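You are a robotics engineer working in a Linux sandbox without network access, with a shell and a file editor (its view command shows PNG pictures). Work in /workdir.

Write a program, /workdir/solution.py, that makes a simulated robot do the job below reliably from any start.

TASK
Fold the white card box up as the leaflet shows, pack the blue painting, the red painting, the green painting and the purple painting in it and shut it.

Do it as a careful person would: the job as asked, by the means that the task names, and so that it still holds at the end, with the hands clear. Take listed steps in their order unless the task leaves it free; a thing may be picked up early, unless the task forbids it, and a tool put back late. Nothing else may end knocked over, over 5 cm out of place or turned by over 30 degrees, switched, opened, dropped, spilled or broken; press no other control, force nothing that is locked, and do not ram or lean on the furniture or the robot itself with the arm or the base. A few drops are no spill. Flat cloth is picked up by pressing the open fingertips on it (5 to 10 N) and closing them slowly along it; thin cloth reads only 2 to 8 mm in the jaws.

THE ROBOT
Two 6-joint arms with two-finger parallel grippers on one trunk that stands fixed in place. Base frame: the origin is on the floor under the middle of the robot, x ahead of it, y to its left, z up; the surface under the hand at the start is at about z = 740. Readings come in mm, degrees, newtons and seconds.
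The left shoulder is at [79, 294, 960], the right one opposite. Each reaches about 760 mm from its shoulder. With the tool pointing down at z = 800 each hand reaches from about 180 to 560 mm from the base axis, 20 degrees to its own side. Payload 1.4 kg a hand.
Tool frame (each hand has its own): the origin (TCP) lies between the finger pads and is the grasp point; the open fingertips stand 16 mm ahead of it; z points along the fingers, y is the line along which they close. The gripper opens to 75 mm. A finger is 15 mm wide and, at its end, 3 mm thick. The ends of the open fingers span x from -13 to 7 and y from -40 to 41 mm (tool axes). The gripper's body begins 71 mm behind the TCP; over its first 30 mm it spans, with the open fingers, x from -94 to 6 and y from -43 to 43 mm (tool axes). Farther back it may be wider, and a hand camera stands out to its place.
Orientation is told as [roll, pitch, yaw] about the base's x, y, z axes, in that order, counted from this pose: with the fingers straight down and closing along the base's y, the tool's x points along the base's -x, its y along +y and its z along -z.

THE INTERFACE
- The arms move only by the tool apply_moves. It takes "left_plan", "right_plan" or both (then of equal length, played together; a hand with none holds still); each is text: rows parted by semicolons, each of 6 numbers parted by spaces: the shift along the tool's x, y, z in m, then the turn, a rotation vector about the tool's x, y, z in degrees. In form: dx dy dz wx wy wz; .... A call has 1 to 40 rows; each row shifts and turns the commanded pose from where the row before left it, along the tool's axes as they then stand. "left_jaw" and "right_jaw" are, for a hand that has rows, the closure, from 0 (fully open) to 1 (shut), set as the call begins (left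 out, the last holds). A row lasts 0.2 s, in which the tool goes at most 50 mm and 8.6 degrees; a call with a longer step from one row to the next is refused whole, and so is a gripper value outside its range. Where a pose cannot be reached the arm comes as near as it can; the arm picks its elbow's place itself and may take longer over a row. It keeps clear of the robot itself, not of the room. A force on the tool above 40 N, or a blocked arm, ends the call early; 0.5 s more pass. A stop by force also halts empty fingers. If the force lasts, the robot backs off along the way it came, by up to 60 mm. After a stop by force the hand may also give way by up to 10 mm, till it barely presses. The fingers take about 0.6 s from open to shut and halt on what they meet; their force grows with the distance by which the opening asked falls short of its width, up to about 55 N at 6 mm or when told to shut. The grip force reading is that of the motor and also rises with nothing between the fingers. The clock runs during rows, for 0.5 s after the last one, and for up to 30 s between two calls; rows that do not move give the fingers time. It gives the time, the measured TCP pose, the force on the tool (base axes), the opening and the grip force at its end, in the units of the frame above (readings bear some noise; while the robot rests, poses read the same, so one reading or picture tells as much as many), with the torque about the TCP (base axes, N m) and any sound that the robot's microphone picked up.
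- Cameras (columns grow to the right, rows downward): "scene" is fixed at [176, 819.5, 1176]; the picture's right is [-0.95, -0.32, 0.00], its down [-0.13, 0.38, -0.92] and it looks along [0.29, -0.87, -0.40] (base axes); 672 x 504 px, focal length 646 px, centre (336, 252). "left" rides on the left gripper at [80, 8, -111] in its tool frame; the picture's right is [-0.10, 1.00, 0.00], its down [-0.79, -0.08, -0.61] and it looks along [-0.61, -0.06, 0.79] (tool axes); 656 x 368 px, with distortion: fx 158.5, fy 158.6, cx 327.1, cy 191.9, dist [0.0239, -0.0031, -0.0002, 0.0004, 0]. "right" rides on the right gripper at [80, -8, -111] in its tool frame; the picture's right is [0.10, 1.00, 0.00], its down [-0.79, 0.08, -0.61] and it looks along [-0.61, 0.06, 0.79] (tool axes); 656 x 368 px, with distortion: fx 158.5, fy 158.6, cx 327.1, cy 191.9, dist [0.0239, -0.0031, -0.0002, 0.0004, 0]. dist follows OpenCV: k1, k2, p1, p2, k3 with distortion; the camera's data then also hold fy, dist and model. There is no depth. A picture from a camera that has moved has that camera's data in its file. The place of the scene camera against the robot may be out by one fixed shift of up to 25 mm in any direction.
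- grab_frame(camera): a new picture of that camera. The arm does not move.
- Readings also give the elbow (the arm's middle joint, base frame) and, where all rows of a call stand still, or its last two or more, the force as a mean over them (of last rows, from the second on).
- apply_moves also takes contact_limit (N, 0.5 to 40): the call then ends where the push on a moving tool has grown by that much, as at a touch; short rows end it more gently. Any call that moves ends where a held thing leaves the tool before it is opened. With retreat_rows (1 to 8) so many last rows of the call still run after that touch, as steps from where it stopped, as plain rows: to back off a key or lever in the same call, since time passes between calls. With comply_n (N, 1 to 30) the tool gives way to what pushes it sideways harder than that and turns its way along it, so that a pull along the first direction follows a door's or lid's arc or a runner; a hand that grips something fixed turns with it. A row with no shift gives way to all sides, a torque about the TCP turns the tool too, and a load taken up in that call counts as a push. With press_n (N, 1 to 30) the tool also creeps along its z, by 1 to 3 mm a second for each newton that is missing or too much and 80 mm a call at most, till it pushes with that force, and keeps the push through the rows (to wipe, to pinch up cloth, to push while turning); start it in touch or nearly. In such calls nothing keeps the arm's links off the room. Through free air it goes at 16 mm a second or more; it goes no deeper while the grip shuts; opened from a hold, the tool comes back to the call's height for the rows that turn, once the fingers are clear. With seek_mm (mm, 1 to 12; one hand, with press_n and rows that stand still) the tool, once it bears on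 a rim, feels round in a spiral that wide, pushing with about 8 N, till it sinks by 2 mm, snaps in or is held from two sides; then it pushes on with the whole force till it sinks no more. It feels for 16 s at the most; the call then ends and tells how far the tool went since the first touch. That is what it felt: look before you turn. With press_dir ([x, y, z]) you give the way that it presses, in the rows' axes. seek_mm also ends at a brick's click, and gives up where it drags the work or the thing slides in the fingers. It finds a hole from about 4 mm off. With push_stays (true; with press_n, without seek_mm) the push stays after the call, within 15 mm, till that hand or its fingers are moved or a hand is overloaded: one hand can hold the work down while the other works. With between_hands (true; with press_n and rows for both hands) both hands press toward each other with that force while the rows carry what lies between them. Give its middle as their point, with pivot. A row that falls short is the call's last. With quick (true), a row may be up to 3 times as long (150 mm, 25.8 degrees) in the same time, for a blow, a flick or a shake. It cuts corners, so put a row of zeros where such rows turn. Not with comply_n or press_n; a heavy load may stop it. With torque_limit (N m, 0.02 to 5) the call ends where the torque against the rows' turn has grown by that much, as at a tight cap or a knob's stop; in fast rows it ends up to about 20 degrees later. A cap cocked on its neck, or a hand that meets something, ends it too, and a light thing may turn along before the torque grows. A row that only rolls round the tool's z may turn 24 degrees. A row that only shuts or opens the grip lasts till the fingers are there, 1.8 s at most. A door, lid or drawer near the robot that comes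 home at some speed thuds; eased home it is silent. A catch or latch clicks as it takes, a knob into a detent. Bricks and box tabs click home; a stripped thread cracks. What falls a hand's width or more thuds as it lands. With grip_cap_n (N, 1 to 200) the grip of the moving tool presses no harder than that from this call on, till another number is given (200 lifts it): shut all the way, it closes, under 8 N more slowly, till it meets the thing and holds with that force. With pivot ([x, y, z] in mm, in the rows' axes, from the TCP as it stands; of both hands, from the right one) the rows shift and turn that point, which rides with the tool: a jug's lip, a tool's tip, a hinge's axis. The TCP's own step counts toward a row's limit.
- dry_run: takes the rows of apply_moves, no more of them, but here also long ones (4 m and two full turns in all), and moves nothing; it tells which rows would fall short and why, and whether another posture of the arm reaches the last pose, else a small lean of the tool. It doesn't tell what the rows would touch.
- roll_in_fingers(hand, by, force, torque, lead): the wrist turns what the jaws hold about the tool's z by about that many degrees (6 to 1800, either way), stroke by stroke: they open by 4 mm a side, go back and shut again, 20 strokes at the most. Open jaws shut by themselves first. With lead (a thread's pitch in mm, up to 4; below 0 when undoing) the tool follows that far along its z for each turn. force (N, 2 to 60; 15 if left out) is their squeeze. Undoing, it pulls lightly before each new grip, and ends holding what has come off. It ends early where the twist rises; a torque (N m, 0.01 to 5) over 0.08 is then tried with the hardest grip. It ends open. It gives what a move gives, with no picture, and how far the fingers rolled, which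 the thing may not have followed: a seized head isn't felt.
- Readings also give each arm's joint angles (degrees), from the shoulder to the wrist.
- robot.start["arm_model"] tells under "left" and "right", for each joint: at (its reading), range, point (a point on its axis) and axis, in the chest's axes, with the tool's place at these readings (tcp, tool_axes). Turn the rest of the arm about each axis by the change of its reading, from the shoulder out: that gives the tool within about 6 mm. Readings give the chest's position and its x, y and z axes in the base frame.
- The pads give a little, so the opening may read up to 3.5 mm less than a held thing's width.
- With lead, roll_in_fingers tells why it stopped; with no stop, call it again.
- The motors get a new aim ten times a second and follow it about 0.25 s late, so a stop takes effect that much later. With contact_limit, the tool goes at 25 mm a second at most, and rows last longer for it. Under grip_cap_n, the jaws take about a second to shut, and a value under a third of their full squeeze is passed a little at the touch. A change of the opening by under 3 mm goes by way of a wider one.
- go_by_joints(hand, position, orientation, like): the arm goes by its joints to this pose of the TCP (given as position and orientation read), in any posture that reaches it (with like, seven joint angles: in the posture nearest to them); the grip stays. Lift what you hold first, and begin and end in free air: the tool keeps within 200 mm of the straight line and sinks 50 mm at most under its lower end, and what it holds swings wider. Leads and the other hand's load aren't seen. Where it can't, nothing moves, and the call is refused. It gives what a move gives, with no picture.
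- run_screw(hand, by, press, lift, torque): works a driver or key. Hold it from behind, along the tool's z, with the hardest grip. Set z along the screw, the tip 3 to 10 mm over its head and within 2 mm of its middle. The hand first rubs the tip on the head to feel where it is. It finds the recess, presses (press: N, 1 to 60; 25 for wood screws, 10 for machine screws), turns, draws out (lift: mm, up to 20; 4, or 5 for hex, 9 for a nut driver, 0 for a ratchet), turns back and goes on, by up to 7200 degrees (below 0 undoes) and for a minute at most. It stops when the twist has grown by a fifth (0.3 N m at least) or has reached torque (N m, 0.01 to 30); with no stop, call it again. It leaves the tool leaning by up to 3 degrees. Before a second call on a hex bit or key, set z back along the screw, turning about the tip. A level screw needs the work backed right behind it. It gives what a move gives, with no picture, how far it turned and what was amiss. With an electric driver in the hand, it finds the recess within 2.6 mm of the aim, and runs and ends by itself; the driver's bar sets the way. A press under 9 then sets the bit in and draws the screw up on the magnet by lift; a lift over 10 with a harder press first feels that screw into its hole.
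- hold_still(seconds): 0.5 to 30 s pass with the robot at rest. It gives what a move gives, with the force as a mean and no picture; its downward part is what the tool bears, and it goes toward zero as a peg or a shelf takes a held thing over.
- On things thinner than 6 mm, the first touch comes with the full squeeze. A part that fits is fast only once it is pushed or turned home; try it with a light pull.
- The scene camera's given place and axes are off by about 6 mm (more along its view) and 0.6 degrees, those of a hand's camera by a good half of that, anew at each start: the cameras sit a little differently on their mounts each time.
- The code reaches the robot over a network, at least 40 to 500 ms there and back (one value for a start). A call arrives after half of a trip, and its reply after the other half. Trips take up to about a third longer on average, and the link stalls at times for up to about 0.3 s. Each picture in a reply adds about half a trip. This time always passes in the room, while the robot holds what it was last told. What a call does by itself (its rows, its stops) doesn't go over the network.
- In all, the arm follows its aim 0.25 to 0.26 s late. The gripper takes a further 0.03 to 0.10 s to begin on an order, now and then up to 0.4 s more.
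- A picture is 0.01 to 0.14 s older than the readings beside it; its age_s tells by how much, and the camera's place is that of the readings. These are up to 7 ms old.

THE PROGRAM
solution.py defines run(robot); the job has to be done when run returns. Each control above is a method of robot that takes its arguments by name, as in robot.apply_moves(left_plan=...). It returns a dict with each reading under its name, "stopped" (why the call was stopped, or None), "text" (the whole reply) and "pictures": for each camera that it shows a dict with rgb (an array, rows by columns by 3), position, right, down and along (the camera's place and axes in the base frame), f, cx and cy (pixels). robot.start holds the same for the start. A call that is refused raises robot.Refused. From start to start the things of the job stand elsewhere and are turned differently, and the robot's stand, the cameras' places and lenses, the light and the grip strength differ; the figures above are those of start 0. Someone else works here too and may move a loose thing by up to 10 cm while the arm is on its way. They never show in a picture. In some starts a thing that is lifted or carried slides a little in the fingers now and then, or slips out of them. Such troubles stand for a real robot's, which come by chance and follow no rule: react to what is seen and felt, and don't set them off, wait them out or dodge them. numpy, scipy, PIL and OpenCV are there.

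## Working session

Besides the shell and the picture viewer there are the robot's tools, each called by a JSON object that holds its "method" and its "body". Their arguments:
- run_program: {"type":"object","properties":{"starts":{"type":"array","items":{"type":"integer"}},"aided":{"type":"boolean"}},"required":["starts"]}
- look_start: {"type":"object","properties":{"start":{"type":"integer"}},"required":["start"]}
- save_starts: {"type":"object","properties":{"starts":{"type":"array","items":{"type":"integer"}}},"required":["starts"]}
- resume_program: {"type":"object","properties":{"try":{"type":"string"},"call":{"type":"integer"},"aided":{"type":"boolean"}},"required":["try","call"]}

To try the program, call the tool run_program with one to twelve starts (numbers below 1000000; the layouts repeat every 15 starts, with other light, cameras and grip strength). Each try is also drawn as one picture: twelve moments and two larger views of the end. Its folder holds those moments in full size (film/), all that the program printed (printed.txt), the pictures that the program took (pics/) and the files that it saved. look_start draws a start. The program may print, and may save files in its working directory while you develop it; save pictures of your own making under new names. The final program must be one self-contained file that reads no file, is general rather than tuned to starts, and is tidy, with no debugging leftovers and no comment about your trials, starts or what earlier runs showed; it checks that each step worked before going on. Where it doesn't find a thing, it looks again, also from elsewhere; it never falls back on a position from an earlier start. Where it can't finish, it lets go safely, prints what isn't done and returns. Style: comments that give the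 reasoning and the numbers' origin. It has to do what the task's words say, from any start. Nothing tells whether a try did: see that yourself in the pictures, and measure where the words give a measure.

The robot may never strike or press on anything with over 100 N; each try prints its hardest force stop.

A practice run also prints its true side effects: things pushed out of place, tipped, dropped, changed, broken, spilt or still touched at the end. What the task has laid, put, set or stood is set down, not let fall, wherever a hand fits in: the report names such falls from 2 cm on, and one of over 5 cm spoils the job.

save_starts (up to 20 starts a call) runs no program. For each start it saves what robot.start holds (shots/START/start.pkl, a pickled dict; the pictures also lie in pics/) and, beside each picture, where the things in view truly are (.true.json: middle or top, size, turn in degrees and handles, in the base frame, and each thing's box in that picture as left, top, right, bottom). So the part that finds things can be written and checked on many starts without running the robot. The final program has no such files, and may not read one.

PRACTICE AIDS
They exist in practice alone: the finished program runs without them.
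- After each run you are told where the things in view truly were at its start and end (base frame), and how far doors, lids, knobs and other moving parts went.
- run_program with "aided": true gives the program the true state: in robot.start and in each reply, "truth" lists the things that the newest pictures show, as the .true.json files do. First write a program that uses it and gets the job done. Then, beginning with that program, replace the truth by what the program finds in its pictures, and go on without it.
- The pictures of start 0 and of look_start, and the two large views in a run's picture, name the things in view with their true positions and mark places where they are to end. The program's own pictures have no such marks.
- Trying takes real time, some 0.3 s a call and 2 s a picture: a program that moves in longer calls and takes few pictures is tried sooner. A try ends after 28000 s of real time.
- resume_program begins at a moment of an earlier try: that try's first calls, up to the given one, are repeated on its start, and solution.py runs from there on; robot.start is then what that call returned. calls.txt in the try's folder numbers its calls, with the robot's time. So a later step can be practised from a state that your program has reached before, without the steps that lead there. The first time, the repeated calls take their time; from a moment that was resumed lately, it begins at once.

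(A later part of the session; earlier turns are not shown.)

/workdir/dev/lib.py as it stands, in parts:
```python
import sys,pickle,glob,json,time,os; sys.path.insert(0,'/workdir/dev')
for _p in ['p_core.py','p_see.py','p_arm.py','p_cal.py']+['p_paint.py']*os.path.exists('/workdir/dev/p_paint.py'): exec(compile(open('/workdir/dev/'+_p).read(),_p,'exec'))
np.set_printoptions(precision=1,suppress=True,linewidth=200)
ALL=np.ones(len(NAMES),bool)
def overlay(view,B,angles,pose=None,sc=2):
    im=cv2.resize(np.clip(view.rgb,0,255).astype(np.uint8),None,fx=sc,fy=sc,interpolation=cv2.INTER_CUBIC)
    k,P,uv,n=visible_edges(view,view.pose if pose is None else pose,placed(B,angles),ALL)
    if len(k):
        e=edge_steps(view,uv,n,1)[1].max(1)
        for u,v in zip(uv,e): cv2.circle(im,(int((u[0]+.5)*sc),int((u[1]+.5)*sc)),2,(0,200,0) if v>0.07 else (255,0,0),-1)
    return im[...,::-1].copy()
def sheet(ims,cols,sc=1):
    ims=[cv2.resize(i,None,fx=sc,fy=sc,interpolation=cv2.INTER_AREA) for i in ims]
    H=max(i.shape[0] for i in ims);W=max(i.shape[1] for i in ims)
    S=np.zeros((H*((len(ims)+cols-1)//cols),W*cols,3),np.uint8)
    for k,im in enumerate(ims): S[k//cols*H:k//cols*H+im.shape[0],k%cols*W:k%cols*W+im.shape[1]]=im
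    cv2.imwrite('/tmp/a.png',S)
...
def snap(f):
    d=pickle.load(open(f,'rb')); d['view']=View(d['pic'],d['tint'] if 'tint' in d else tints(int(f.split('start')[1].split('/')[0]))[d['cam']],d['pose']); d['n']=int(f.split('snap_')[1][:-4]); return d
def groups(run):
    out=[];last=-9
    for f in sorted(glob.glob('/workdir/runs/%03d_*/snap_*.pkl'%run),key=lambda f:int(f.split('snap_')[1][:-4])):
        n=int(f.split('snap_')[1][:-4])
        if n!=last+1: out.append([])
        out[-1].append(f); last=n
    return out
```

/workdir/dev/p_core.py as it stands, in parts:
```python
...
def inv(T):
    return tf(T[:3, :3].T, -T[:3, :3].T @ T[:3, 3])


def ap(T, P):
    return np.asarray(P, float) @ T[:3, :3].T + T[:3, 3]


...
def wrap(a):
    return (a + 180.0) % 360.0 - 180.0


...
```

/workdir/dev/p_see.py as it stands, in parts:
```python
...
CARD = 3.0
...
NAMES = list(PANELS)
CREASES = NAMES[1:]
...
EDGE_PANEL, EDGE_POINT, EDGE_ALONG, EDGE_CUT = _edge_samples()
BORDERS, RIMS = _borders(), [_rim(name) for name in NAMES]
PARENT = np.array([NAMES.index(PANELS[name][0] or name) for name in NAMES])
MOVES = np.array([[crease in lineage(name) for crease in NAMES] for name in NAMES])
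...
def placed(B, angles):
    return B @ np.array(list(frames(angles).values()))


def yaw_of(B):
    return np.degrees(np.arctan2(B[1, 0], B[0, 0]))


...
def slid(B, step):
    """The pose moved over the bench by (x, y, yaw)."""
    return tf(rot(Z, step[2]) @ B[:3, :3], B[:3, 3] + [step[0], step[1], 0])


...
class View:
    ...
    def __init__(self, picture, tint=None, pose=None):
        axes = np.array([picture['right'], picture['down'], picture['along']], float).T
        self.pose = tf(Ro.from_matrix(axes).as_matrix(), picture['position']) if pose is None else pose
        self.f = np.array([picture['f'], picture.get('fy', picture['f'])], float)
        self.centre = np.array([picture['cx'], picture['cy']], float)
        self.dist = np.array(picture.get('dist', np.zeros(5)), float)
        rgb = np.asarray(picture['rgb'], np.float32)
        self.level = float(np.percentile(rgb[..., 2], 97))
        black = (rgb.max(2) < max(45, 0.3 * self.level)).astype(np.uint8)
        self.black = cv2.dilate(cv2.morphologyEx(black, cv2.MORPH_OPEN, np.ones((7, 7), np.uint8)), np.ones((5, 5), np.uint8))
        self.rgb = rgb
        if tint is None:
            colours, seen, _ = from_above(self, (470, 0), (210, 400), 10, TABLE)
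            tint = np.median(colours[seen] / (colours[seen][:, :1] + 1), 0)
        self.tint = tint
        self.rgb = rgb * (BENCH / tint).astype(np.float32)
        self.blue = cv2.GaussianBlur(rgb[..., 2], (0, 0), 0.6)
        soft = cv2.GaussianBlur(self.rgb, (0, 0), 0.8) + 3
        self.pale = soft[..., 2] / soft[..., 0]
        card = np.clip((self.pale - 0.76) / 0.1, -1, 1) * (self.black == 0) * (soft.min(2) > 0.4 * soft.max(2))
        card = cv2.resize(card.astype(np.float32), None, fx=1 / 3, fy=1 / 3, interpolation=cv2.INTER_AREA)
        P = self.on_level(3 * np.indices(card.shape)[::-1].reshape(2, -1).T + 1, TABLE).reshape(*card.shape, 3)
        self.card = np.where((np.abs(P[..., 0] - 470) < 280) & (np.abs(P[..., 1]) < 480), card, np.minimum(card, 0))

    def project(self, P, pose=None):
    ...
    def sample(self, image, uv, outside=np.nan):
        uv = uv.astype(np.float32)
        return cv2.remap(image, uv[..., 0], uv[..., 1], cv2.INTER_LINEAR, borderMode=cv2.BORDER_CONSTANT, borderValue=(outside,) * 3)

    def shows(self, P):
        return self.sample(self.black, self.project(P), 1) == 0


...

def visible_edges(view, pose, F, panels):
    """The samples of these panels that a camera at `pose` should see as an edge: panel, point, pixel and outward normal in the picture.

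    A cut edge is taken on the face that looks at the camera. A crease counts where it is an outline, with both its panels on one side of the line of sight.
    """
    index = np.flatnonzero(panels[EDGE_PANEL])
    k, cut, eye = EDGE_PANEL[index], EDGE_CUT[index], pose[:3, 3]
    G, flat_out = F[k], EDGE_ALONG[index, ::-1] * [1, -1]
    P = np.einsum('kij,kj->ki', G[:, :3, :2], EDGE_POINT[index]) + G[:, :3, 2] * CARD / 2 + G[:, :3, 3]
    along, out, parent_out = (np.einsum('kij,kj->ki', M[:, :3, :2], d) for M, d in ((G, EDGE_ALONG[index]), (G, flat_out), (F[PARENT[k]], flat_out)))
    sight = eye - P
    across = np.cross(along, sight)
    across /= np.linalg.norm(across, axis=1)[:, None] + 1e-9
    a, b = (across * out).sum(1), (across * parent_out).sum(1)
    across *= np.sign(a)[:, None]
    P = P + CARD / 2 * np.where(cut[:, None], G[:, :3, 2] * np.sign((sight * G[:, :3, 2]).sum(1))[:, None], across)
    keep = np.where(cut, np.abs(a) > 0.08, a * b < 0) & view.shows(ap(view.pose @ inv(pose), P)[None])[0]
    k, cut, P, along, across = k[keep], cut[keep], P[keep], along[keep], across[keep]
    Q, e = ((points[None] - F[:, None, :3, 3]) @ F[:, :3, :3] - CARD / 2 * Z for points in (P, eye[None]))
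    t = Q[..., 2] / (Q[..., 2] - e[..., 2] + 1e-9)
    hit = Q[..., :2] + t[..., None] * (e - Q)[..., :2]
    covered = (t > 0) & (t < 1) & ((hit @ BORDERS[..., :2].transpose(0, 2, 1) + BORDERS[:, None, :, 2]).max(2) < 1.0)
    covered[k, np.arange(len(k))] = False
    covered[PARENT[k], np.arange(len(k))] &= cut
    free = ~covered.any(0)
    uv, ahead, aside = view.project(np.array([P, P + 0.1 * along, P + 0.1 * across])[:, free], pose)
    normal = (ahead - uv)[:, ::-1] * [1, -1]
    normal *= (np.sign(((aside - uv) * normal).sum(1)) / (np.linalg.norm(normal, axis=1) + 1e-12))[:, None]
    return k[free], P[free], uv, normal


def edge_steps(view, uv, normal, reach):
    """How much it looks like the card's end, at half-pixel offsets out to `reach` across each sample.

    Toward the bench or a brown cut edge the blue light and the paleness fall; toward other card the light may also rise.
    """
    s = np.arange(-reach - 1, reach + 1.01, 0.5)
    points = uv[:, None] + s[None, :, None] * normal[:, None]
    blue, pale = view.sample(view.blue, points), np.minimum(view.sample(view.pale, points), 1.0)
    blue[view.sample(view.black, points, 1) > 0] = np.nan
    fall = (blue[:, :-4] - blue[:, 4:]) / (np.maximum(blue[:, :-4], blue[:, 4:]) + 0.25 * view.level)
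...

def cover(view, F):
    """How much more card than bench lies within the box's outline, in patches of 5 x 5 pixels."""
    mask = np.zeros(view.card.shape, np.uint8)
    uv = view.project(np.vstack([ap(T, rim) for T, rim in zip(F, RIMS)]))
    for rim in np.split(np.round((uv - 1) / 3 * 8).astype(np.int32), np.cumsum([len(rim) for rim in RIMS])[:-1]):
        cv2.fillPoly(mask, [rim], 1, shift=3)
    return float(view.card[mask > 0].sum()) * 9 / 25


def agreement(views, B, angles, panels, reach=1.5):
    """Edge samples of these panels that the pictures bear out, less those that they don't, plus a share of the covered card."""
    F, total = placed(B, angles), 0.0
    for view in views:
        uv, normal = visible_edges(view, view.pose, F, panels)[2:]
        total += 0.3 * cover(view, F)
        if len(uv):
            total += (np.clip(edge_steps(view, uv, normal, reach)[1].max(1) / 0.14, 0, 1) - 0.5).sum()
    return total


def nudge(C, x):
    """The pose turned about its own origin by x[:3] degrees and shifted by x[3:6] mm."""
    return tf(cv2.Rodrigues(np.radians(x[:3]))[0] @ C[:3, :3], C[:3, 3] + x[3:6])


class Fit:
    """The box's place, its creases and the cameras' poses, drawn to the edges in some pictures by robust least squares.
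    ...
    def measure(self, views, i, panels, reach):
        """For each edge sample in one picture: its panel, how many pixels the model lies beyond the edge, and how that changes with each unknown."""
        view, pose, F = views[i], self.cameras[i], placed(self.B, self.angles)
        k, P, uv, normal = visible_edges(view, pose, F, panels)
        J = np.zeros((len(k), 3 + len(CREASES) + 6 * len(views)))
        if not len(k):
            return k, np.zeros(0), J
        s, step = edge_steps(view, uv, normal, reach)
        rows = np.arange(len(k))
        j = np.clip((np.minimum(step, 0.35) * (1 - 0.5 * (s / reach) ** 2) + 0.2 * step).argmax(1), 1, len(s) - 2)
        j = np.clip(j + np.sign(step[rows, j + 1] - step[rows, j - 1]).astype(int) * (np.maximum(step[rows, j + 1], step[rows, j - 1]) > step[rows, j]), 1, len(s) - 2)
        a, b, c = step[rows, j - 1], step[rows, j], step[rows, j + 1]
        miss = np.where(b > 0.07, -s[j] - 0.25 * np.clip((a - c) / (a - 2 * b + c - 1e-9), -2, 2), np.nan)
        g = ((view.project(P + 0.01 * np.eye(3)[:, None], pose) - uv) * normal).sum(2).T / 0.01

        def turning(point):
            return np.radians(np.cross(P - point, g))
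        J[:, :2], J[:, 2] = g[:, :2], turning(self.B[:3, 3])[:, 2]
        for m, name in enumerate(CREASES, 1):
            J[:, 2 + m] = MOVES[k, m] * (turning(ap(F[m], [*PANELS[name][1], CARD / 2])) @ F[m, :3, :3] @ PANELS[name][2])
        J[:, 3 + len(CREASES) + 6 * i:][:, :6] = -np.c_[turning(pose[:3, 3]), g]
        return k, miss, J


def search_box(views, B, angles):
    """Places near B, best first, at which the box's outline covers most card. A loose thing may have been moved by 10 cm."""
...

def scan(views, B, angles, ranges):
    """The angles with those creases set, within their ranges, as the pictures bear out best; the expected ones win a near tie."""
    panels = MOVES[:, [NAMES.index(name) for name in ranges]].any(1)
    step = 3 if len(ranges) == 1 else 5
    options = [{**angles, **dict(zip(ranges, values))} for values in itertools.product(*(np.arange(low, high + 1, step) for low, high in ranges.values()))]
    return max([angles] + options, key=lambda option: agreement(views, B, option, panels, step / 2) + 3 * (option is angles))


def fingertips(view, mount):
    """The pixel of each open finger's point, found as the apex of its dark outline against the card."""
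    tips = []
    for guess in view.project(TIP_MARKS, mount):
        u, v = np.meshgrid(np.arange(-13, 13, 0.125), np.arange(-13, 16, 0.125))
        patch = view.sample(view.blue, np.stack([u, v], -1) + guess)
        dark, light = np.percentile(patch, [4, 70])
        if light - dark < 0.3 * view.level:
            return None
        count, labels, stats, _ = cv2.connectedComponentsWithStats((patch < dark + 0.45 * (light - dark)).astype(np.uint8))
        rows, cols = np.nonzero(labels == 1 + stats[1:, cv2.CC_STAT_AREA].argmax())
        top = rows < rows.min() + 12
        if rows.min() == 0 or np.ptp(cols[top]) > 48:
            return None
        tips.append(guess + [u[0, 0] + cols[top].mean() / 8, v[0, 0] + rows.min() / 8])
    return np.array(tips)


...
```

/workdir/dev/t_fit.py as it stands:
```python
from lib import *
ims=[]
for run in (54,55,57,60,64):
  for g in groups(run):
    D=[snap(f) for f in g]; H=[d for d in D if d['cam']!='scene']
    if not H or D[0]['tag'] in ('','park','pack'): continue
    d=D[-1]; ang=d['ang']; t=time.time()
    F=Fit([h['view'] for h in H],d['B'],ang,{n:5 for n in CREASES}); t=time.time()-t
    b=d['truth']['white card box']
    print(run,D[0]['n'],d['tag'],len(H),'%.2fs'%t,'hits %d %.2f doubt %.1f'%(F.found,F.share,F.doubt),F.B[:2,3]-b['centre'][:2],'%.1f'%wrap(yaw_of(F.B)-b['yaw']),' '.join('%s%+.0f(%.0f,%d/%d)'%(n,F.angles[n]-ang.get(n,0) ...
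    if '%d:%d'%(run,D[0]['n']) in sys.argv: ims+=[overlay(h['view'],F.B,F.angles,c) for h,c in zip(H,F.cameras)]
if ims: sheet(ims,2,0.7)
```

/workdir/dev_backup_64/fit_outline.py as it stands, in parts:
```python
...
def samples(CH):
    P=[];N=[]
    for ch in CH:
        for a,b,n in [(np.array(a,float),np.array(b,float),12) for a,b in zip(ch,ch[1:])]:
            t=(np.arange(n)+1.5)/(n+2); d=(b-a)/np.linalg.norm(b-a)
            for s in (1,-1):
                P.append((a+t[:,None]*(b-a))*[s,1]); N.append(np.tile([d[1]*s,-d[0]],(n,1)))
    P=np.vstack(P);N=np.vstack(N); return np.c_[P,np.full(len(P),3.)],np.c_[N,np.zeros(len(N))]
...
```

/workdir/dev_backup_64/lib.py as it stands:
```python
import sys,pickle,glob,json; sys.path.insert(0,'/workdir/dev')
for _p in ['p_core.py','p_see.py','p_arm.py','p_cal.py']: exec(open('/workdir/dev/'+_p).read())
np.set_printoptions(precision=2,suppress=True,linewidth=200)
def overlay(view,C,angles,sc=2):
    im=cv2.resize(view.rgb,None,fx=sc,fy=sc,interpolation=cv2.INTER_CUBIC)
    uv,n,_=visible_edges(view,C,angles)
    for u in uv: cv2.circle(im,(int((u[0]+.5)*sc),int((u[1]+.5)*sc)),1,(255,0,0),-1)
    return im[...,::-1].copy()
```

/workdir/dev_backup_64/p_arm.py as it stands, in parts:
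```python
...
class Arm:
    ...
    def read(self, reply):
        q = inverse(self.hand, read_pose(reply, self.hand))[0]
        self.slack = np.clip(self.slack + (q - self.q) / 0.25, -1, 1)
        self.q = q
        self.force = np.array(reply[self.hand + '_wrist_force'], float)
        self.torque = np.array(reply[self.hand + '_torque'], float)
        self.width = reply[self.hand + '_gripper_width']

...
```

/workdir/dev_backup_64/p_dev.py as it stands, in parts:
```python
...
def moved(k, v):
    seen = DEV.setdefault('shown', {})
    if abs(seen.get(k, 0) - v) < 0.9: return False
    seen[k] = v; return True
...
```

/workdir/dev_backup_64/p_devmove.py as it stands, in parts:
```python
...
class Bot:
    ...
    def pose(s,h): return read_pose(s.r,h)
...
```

View /tmp/a.png

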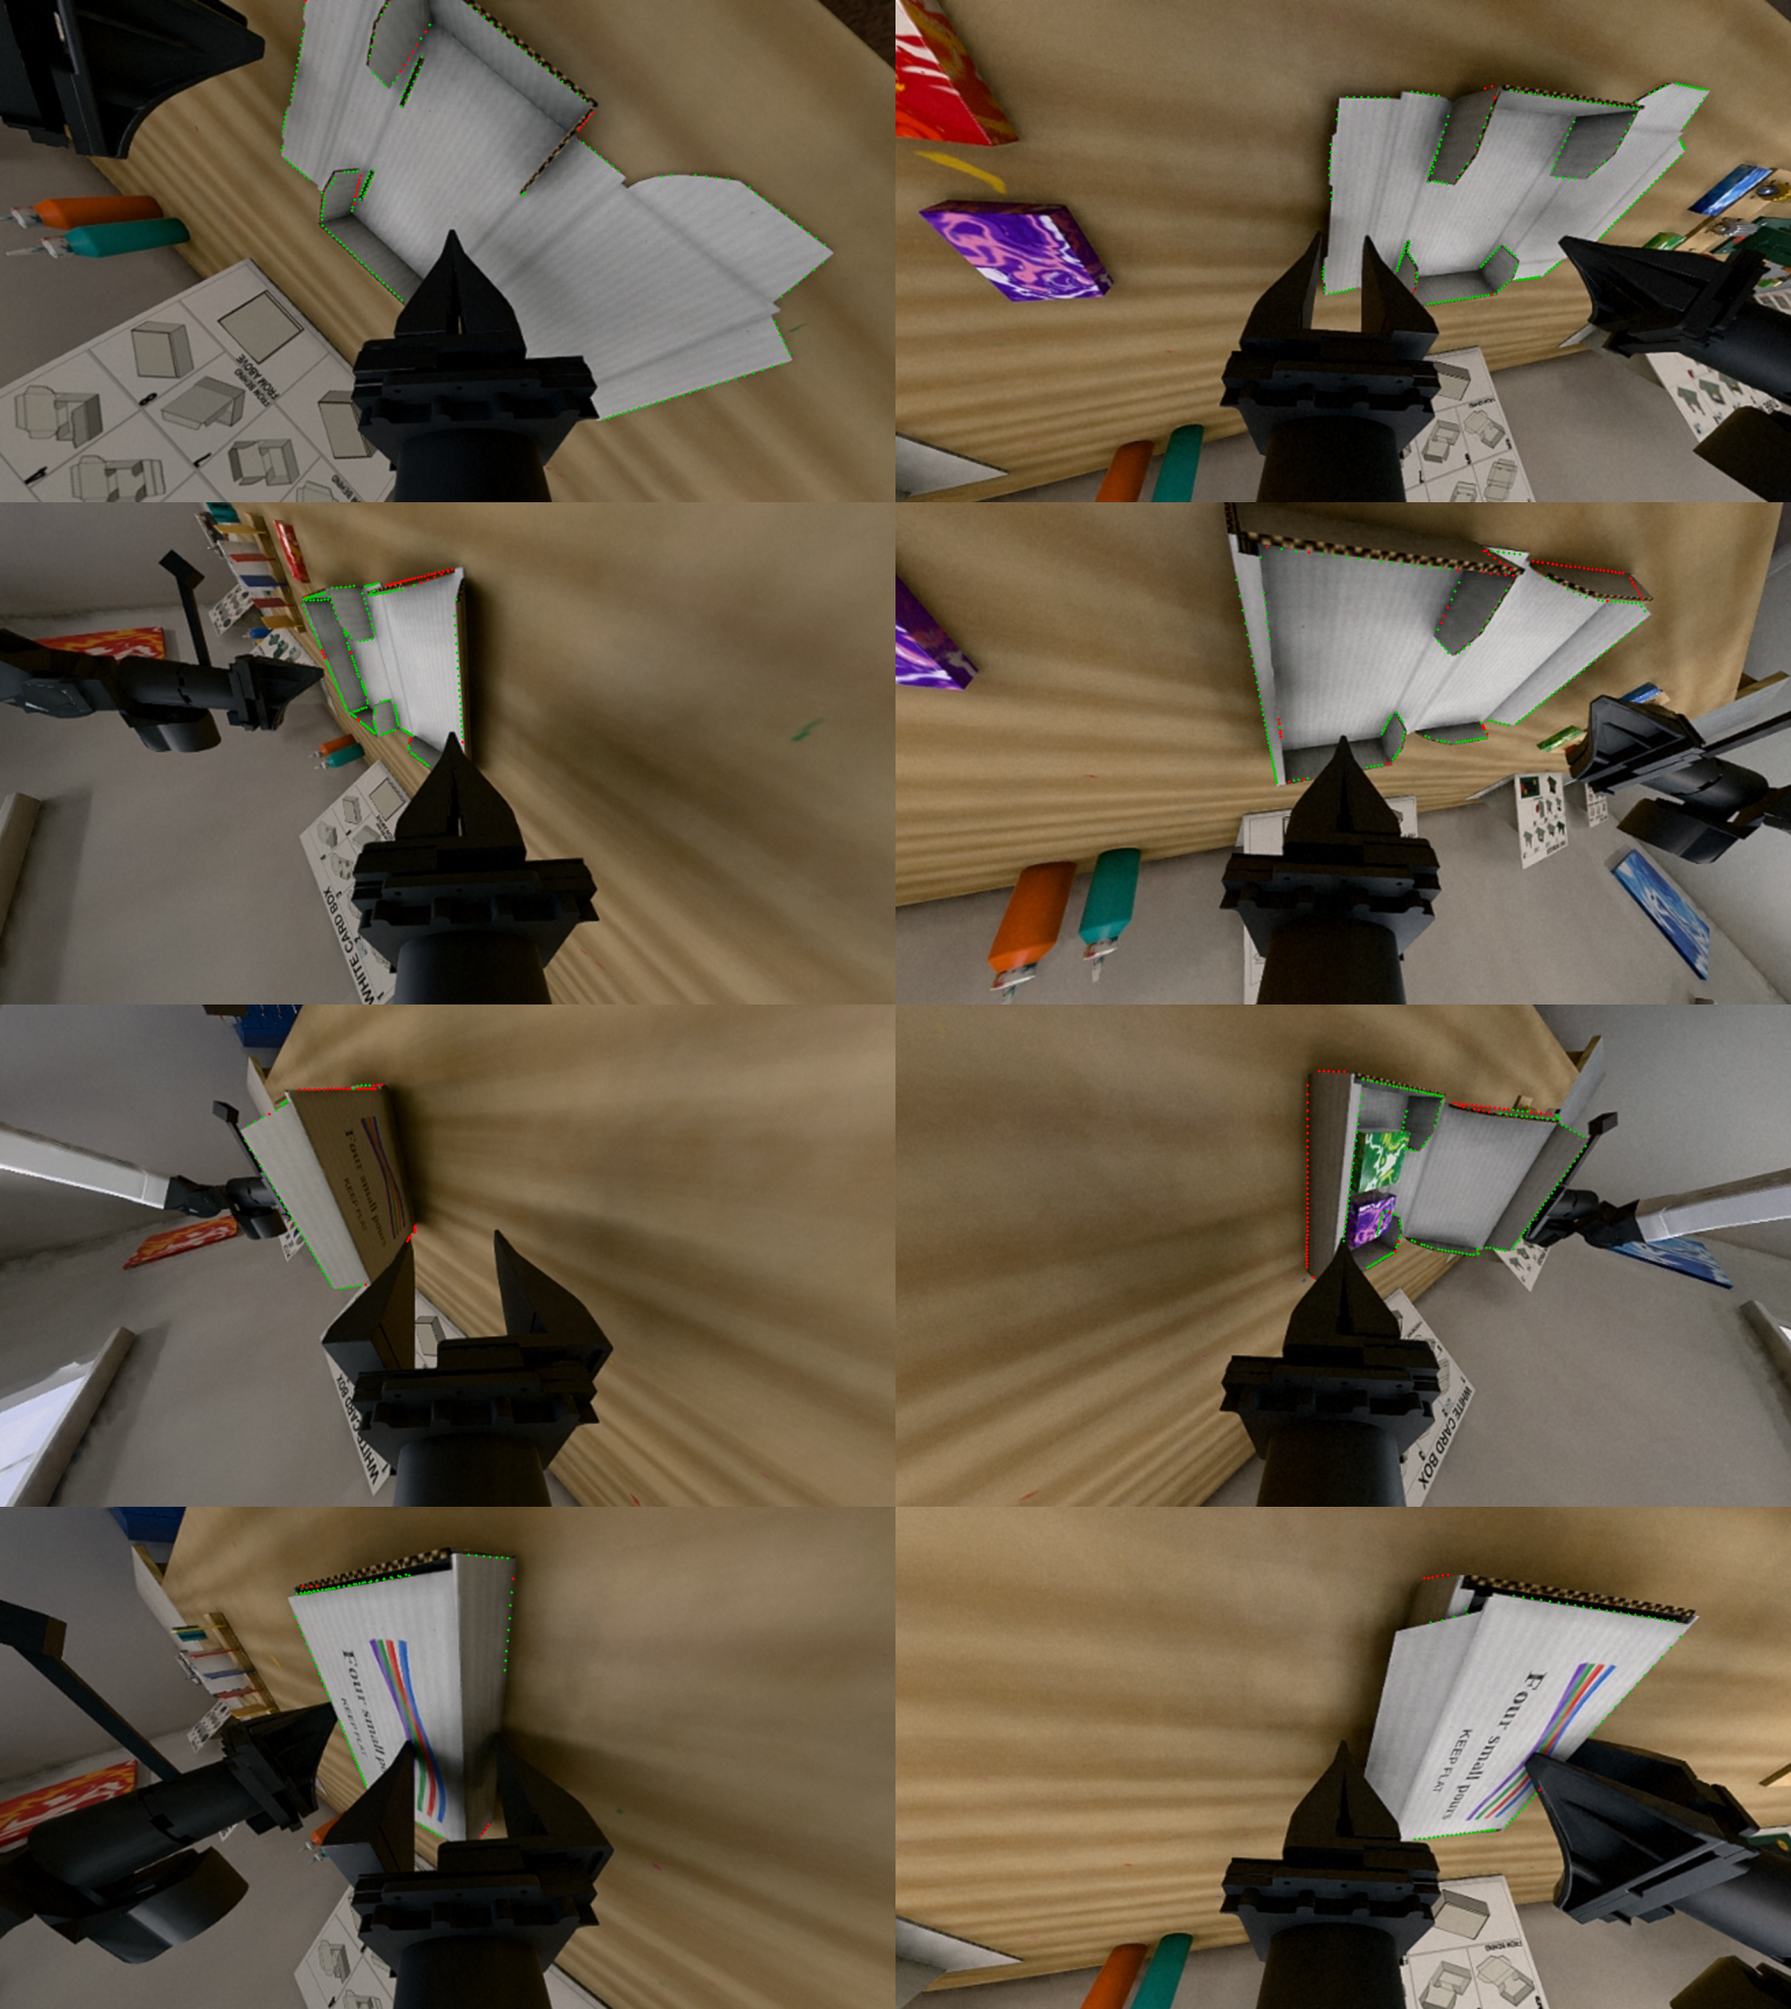

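```bash
cd /workdir/dev; python3 - <<'E'
s=open('p_see.py').read()
a=s.index("def visible_edges"); b=s.index("def cover(")
s=s[:a]+'''def visible_edges(view, pose, F, panels):
    """The samples of these panels that a camera at `pose` should see as an edge: panel, point, pixel, outward normal in the picture, and kind.

    A face that looks up or into the box is white, and ends where the light falls (kind 0). A face that looks at the bench is
    as brown as the bench: there the outline counts, which is a rise of light beyond a dark cut edge (1) or else a step either way (2).
    A crease counts where it is an outline, with both its panels on one side of the line of sight.
    """
    index = np.flatnonzero(panels[EDGE_PANEL])
    k, cut, eye = EDGE_PANEL[index], EDGE_CUT[index], pose[:3, 3]
    G, flat_out = F[k], EDGE_ALONG[index, ::-1] * [1, -1]
    P = np.einsum('kij,kj->ki', G[:, :3, :2], EDGE_POINT[index]) + G[:, :3, 2] * CARD / 2 + G[:, :3, 3]
    along, out, parent_out = (np.einsum('kij,kj->ki', M[:, :3, :2], d) for M, d in ((G, EDGE_ALONG[index]), (G, flat_out), (F[PARENT[k]], flat_out)))
    sight = eye - P
    across = np.cross(along, sight)
    across /= np.linalg.norm(across, axis=1)[:, None] + 1e-9
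    a, b = (across * out).sum(1), (across * parent_out).sum(1)
    across *= np.sign(a)[:, None]
    side = np.sign((sight * G[:, :3, 2]).sum(1))
    face, strip = G[:, :3, 2] * side[:, None], (sight * out).sum(1) > 0
    kind = np.where(cut & (face[:, 2] > -0.35 * side), 0, np.where(cut & strip, 1, 2))
    P = P + CARD / 2 * np.where(cut[:, None], face * np.where(kind == 1, -1, 1)[:, None], across)
    keep = np.where(cut, np.abs(a) > 0.08, a * b < 0) & view.shows(ap(view.pose @ inv(pose), P)[None])[0]
    k, cut, P, along, across, kind = (values[keep] for values in (k, cut, P, along, across, kind))
    Q, e = ((points[None] - F[:, None, :3, 3]) @ F[:, :3, :3] - CARD / 2 * Z for points in (P, eye[None]))
    t = Q[..., 2] / (Q[..., 2] - e[..., 2] + 1e-9)
    hit = Q[..., :2] + t[..., None] * (e - Q)[..., :2]
    covered = (t > 0) & (t < 1) & ((hit @ BORDERS[..., :2].transpose(0, 2, 1) + BORDERS[:, None, :, 2]).max(2) < 1.0)
    covered[k, np.arange(len(k))] = False
    covered[PARENT[k], np.arange(len(k))] &= cut
    free = ~covered.any(0)
    uv, ahead, aside = view.project(np.array([P, P + 0.1 * along, P + 0.1 * across])[:, free], pose)
    normal = (ahead - uv)[:, ::-1] * [1, -1]
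    normal *= (np.sign(((aside - uv) * normal).sum(1)) / (np.linalg.norm(normal, axis=1) + 1e-12))[:, None]
    return k[free], P[free], uv, normal, kind[free]


def edge_steps(view, uv, normal, kind, reach):
    """How much the picture looks like an edge of that kind, at half-pixel offsets out to `reach` across each sample."""
    s = np.arange(-reach - 1, reach + 1.01, 0.5)
    points = uv[:, None] + s[None, :, None] * normal[:, None]
    blue, pale = (sum(view.sample(image, points + d * normal[:, None, ::-1] * [1, -1]) for d in (-2, 0, 2)) / 3 for image in (view.blue, view.pale))
    blue[view.sample(view.black, points, 1) > 0] = np.nan
    fall = (blue[:, :-4] - blue[:, 4:]) / (np.maximum(blue[:, :-4], blue[:, 4:]) + 0.25 * view.level)
    fade = 0.4 * np.maximum(pale[:, :-4] - pale[:, 4:], 0)
    white = np.clip((pale[:, :-4] - 0.66) / 0.12, 0, 1) * (np.maximum(fall, -0.6 * fall * (pale[:, 4:] > 0.78)) + fade)
    return s[2:-2], np.nan_to_num(np.choose(kind[:, None], [white, -fall, np.abs(fall) + fade]))


'''+s[b:]
s=s.replace("""        uv, normal = visible_edges(view, view.pose, F, panels)[2:]
""","""        uv, normal, kind = visible_edges(view, view.pose, F, panels)[2:]
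""").replace("edge_steps(view, uv, normal, reach)[1]","edge_steps(view, uv, normal, kind, reach)[1]")
s=s.replace("k, P, uv, normal = visible_edges(view, pose, F, panels)","k, P, uv, normal, kind = visible_edges(view, pose, F, panels)").replace("s, step = edge_steps(view, uv, normal, reach)","s, step = edge_steps(view, uv, normal, kind, reach)")
s=s.replace("self.pale = soft[..., 2] / soft[..., 0]","self.pale = np.minimum(soft[..., 2] / soft[..., 0], 1.0)")
open('p_see.py','w').write(s)
s=open('lib.py').read()
s=s.replace("k,P,uv,n=visible","k,P,uv,n,kind=visible").replace("edge_steps(view,uv,n,1)","edge_steps(view,uv,n,kind,1)").replace("for u,v in zip(uv,e)","for u,v,c in zip(uv,e,kind)").replace("(0,200,0) if v>0.07","[(0,200,0),(0,255,255),(0,80,255)][c] if v>0.07")
open('lib.py','w').write(s)
E
python3 t_fit.py 57:410 64:542 60:455 64:551 64:563
```

```text
54 80 crackR 2 0.05s hits 435 0.99 doubt 0.8 [-0.9  2.9] 0.6 
54 98 crackL 2 0.06s hits 445 1.00 doubt 0.8 [-1.8  2.6] 0.5 
54 117 sideR 2 0.04s hits 428 0.98 doubt 0.8 [-2.   1.9] 0.6 
54 139 sideL 2 0.08s hits 392 0.93 doubt 0.7 [-2.1  2.7] 0.5 
54 159 carryR 1 0.02s hits 175 0.97 doubt 1.3 [-1.   2.7] 0.3 
54 169 earR 2 0.04s hits 296 0.90 doubt 0.8 [-1.9  3.4] 0.5 
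54 186 heelR 2 0.04s hits 294 0.90 doubt 0.9 [-3.1  3.8] 0.5 
54 201 carryL 1 0.03s hits 166 0.78 doubt 1.2 [-2.3  3.4] 0.5 earR+3(0,9/29) heelL+3(1,11/21)
54 211 earL 2 0.05s hits 289 0.88 doubt 0.8 [-1.5  3.1] 0.9 
54 228 heelL 2 0.05s hits 327 0.87 doubt 0.8 [-1.4  3.8] 1.0 
54 243 carryH 1 0.02s hits 137 0.90 doubt 1.2 [-1.6  2.9] -0.1 earL+4(0,4/10)
54 252 heave 2 0.05s hits 381 0.88 doubt 0.8 [-2.   2.6] -0.1 earL-4(1,7/7) heelR-3(1,33/47) heelL-3(1,14/20)
54 268 carryF 1 0.02s hits 151 0.82 doubt 1.1 [-3.1  2.9] 0.6 heelR-3(2,11/11)
54 277 crease 2 0.05s hits 419 0.92 doubt 0.7 [-1.4  2.3] 0.4 heelR-3(1,19/20)
55 317 carryW 1 0.02s hits 143 0.92 doubt 1.4 [-0.4  3.6] 0.2 
55 326 crackwR 2 0.03s hits 161 0.99 doubt 0.9 [-2.7  1.8] 0.9 
55 345 crackwL 2 0.04s hits 169 0.99 doubt 0.9 [-1.   1.4] 0.3 
55 364 wingR 2 0.03s hits 174 1.00 doubt 0.9 [-2.2  1.9] 0.5 
55 385 wingL 2 0.08s hits 301 0.83 doubt 0.8 [-2.6  2.4] 0.5 
57 386 wingL 2 0.05s hits 297 0.80 doubt 0.8 [-2.9  2.4] 0.6 
57 410 carryP 1 0.03s hits 150 0.68 doubt 1.2 [1.3 2.6] 0.6 inner+1(4,0/34) heelL+4(1,10/19)
57 419 heaveP 2 0.05s hits 302 0.75 doubt 0.8 [-0.1  2.5] 0.2 inner-3(3,26/57)
60 436 flap 2 0.05s hits 323 0.79 doubt 1.1 [-0.6  3.8] 1.0 sideR+3(1,12/13) heelR-1(3,5/25)
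60 455 back 2 0.06s hits 342 0.71 doubt 1.2 [0.1 4.7] 0.8 top-5(3,34/34) sideR+6(1,19/38) wingR+3(1,26/38) wingL-4(0,40/49)
64 542 carryS 1 0.03s hits 201 0.90 doubt 1.1 [-0.1  2.7] 0.4 
64 551 shut 2 0.05s hits 270 0.82 doubt 1.0 [-0.4  5.5] 0.3 front-5(1,41/41) flap+4(3,72/77) sideR+4(2,11/15)
64 563 shut 2 0.04s hits 155 0.88 doubt 0.9 [-0.4  2.1] 0.7 
```

View /tmp/a.png

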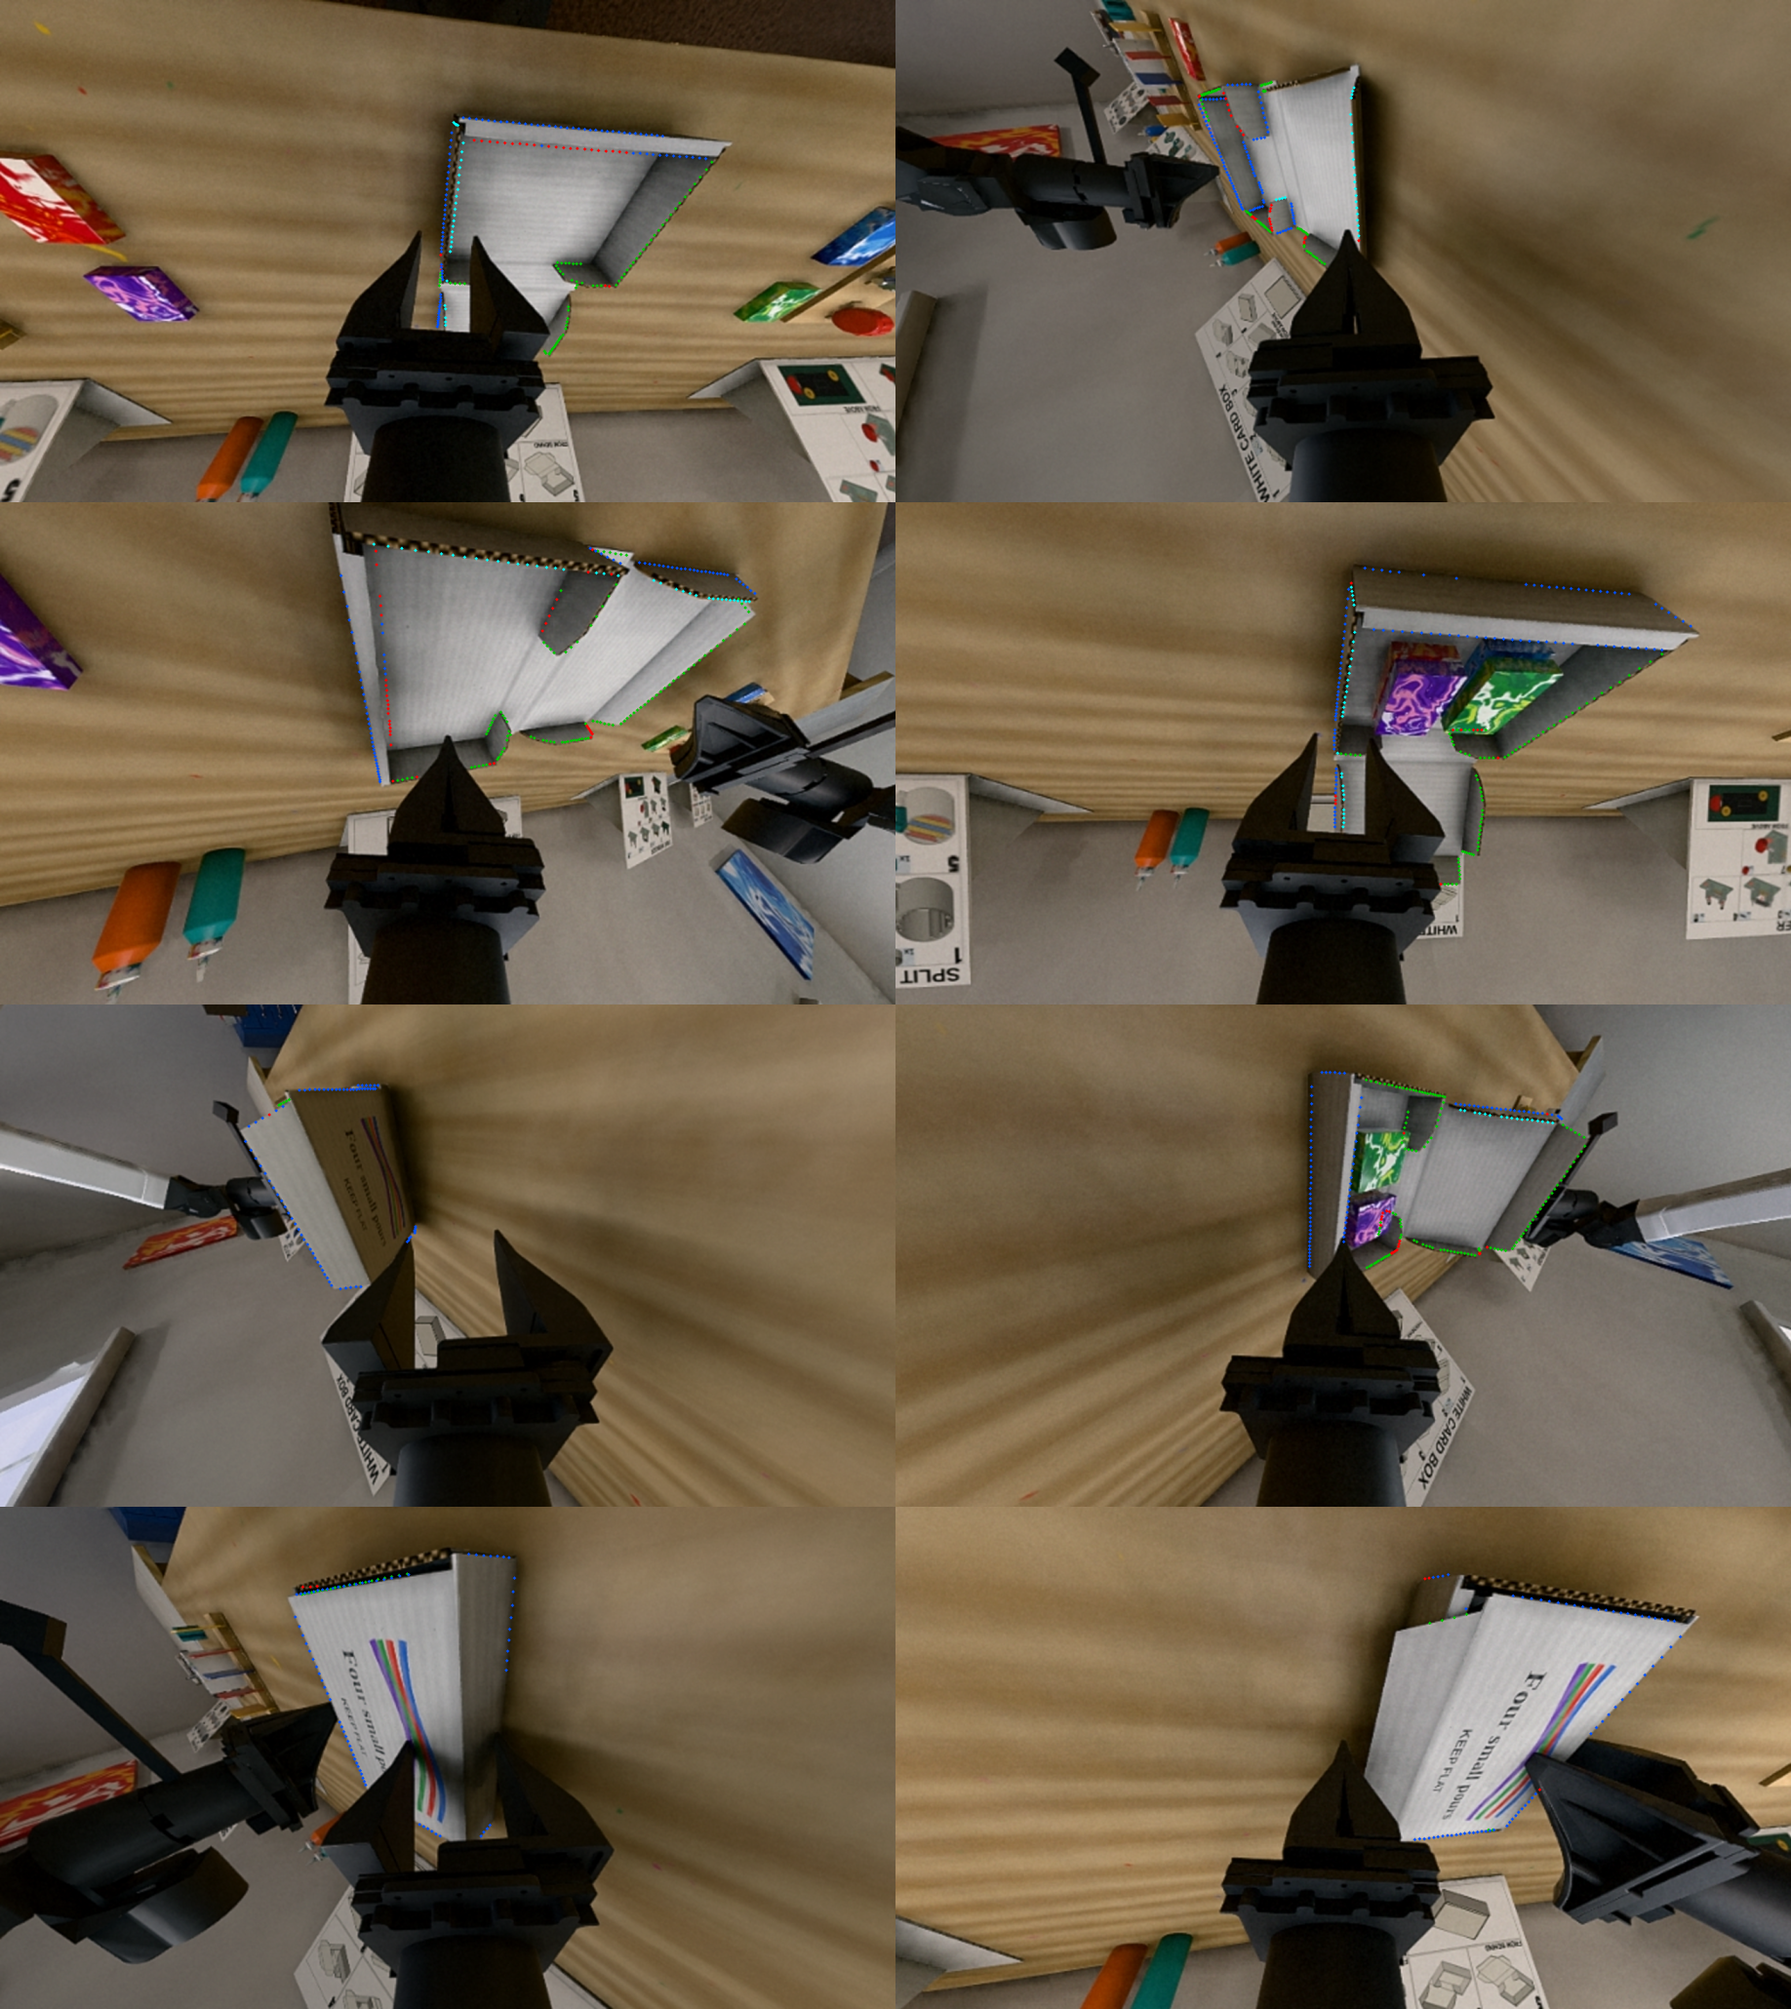

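```bash
cd /workdir/dev; python3 - <<'E'
s=open('p_see.py').read()
a=s.index("def agreement"); b=s.index("def nudge(")
s=s[:a]+'''def agreement(views, cameras, F, panels, reach):
    """Edge samples of these panels that the pictures bear out, less those that they don't, plus a share of the covered card."""
    total = 0.0
    for view, pose in zip(views, cameras):
        uv, normal, kind = visible_edges(view, pose, F, panels)[2:]
        total += 0.3 * cover(view, F)
        if len(uv):
            total += (np.clip(edge_steps(view, uv, normal, kind, reach)[1].max(1) / 0.16, 0, 1) - 0.55).sum()
    return total


'''+s[b:]
a=s.index("def scan("); b=s.index("def fingertips")
s=s[:a]+'''def scan(views, fit, angles, names):
    """The angles with the named creases set as the pictures bear out best; the expected ones win a near tie."""
    panels, step = MOVES[:, [NAMES.index(name) for name in names]].any(1), 3 * len(names)
    options = [{**angles, **dict(zip(names, values))} for values in itertools.product(*(np.arange(*SPANS.get(name, (0, 125)), step) for name in names))]
    return max([angles] + options, key=lambda option: agreement(views, fit.cameras, placed(fit.B, option), panels, 1 + step / 6) + 3 * (option is angles))


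# No crease rests beyond 125 degrees; only the ears can also be bent the wrong way.
SPANS = {name: (-30, 125) for name in ('earR', 'earL', 'heelR', 'heelL')}


def track(views, B, angles, unsure=(), fixed=()):
    """The fit of the box near B. Each group in `unsure` names creases that may stand at any angle; `fixed` ones can't have moved."""
    creases, skip = {name: 0.6 if name in fixed else 3 for name in CREASES}, [group[0] for group in unsure]

    def merit(fit):
        return fit.found * (1.6 - 0.6 / (fit.share + 1e-3)) + 0.3 * sum(cover(view, placed(fit.B, angles)) for view in views)
    fit = Fit(views, B, angles, creases, skip=skip)
    if fit.share < 0.9 or fit.doubt > 2:
        fit = max([fit] + [Fit(views, place, angles, creases, skip=skip) for place in search_box(views, B, angles)], key=merit)
    for _ in range(2):
        for group in unsure:
            angles = scan(views, fit, angles, group)
        fit = Fit(views, fit.B, angles, {**creases, **{name: 6 for group in unsure for name in group}}, reaches=(5, 3, 2, 2))
        unsure = [(name,) for name in CREASES if name not in fixed and fit.hits[name] < 0.5 * fit.samples[name] - 4]
        if not unsure:
            break
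    return fit


'''+s[b:]
open('p_see.py','w').write(s)
E
cat > t_track.py <<'E'
from lib import *
rng=np.random.default_rng(int(os.environ.get('SEED',0))); ims=[]
for run in (54,55,57,60,64):
  for g in groups(run):
    D=[snap(f) for f in g]; H=[d for d in D if d['cam']!='scene']
    if not H or D[0]['tag'] in ('','park','pack'): continue
    d=D[-1]; ang={n:d['ang'].get(n,0) for n in CREASES}; b=d['truth']['white card box']
    fixed=['front','top','inner','earL','earR','sideL','sideR'] if ang['front']>85 else []
    for rep in range(3):
        B=slid(d['B'],rng.uniform(-1,1,3)*([75,75,15] if rep==0 else [10,10,4])); a=dict(ang)
        free=[n for n in CREASES if n not in fixed and n not in ('top','inner')]
        n=free[rng.integers(len(free))]; a[n]=rng.uniform(0,100) if n not in ('lid','back') else a[n]+rng.uniform(-15,15); t=time.time()
        F=track([h['view'] for h in H],B,a,[(n,)],fixed); t=time.time()-t
        e=F.B[:2,3]-b['centre'][:2]-[-1.3,2.8]; ey=wrap(yaw_of(F.B)-b['yaw']-.5)
        bad=[m for m in CREASES if abs(F.angles[m]-ang[m])>5]
        if bad or abs(e).max()>2.2 or abs(ey)>1.2: print(run,D[0]['n'],d['tag'],len(H),n,'%.1fs'%t,'hits %d %.2f doubt %.1f'%(F.found,F.share,F.doubt),e,'%.1f'%ey,' '.join('%s %.0f>%.0f true %.0f (%.0f,%d/%d)'%(m,a[m],F.angles[m],ang[m],F.spread[m],F.hits[m],F.samples[m]) for m in bad))
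E
time python3 t_track.py; python3 -c "
import pickle;print(pickle.load(open('/workdir/runs/064_start13/snap_565.pkl','rb'))['ang'])"
```

```text
54 159 carryR 1 heelL 0.1s hits 132 0.95 doubt 1.3 [ 0.2 -0.2] -0.2 heelL 9>4 true -1 (2,18/21)
54 201 carryL 1 wingR 0.5s hits 149 0.66 doubt 1.2 [ 3.3 -1.6] 0.0 heelR 89>96 true 89 (1,10/21)
54 201 carryL 1 heelL 0.6s hits 164 0.73 doubt 1.2 [-1.   0.5] 0.0 heelL 93>-16 true -1 (1,5/23)
54 243 carryH 1 wingL 0.3s hits 132 0.84 doubt 1.2 [-0.4  0.1] -0.6 wingL 15>12 true 1 (5,6/12)
55 317 carryW 1 wingR 0.4s hits 99 0.63 doubt 1.5 [1.2 3.9] -0.2 
55 317 carryW 1 heelR 0.5s hits 131 0.69 doubt 1.2 [5.4 4.9] -0.2 
55 317 carryW 1 wingR 0.4s hits 99 0.63 doubt 1.5 [1.2 3.9] -0.2 
55 345 crackwL 2 back 0.8s hits 118 0.70 doubt 1.1 [-4.7  0.2] -0.9 
55 385 wingL 2 wingR 2.5s hits 257 0.70 doubt 0.9 [-0.6  2.3] -0.2 
57 386 wingL 2 flap 1.7s hits 128 0.32 doubt 1.0 [ 3.3 10.9] -2.8 
57 410 carryP 1 flap 0.4s hits 163 0.74 doubt 1.2 [ 2.5 -0.5] 0.1 flap 82>82 true 0 (6,0/0)
57 410 carryP 1 heelL 0.5s hits 170 0.77 doubt 1.2 [ 2.5 -0.5] 0.1 heelL 98>94 true 88 (1,11/19)
57 410 carryP 1 heelR 0.5s hits 159 0.68 doubt 1.2 [ 2.5 -0.5] 0.1 heelR 48>12 true 88 (6,6/22)
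60 436 flap 2 wingL 1.2s hits 330 0.74 doubt 1.0 [0.7 1. ] 0.5 wingL 83>103 true 98 (2,40/73)
60 455 back 2 flap 1.5s hits 258 0.52 doubt 1.0 [8.4 3. ] 0.8 heelL 88>-1 true 88 (0,16/42) wingR 98>108 true 98 (2,18/38)
64 542 carryS 1 wingL 0.6s hits 142 0.60 doubt 1.1 [20.3 -0.1] -0.2 heelL 89>106 true 89 (1,9/21) wingL 36>110 true 97 (1,13/23)
64 542 carryS 1 heelL 0.5s hits 104 0.45 doubt 1.2 [21.1  8.3] -0.2 heelL 51>98 true 89 (1,6/20)
64 542 carryS 1 lid 0.7s hits 137 0.58 doubt 1.1 [20.4 -0.1] -0.2 lid 18>9 true 16 (2,0/0) heelL 89>106 true 89 (1,10/21)
64 551 shut 2 wingR 1.9s hits 190 0.54 doubt 1.1 [ 2. 44.] -0.7 heelR 89>120 true 89 (2,7/21) heelL 89>25 true 89 (2,4/23) wingR 71>69 true 97 (2,15/32)
64 563 shut 2 wingL 1.0s hits 147 0.74 doubt 0.8 [ 0.9 -0.6] 0.3 wingL 31>90 true 97 (6,41/42)
64 563 shut 2 wingL 0.8s hits 145 0.72 doubt 0.8 [ 0.9 -0.5] 0.3 wingL 7>87 true 97 (6,41/42)
{'earL': 89.5, 'top': 78.7, 'inner': 100.1, 'front': 89.5, 'sideL': 88.8, 'earR': 89.9, 'sideR': 88.8, 'heelL': 90.0, 'heelR': 90.0, 'back': 90.6, 'wingL': 97.4, 'lid': 85.2, 'wingR': 97.4, 'flap': 36.4}
real	1m10.917s
user	0m58.005s
sys	0m0.523s
```

```bash
cd /workdir/dev; cat > t_dbg.py <<'E'
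from lib import *
d=snap('/workdir/runs/064_start13/snap_564.pkl'); v=d['view']; F=placed(d['B'],d['ang'])
k,P,uv,n,kind=visible_edges(v,v.pose,F,ALL); print({NAMES[i]:int((k==i).sum()) for i in set(k)}); print(d['ang'])
P=ap(F[NAMES.index('flap')],[[x,275.7,0] for x in (-60,0,60)]); print(v.project(P), v.shows(P[None]), ap(inv(d['B']),P), ap(inv(d['B']),v.pose[:3,3]))
im=overlay(v,d['B'],d['ang']); m=cv2.resize(v.black*255,None,fx=2,fy=2); sheet([im,cv2.cvtColor(m,cv2.COLOR_GRAY2BGR),cv2.cvtColor(cv2.resize((v.card*127+127).astype(np.uint8),None,fx=6,fy=6),cv2.COLOR_GRAY2BGR)],2,0.6)
E
python3 t_dbg.py
```

```text
{'front': 6, 'inner': 1, 'lid': 24, 'flap': 4, 'sideR': 2, 'sideL': 22, 'wingR': 18, 'wingL': 22}
{'earL': 89.5, 'top': 78.7, 'inner': 100.1, 'front': 89.5, 'sideL': 88.8, 'earR': 89.9, 'sideR': 88.8, 'heelL': 90.0, 'heelR': 90.0, 'back': 90.6, 'wingL': 97.4, 'lid': 85.2, 'wingR': 97.4, 'flap': 36.4}
[[358.2 107.7]
 [344.5 177.7]
 [336.2 220.4]] [[False False False]] [[-60.  -89.8  36.4]
 [ -0.  -89.8  36.4]
 [ 60.  -89.8  36.4]] [ -79.7 -132.2  160.6]
```

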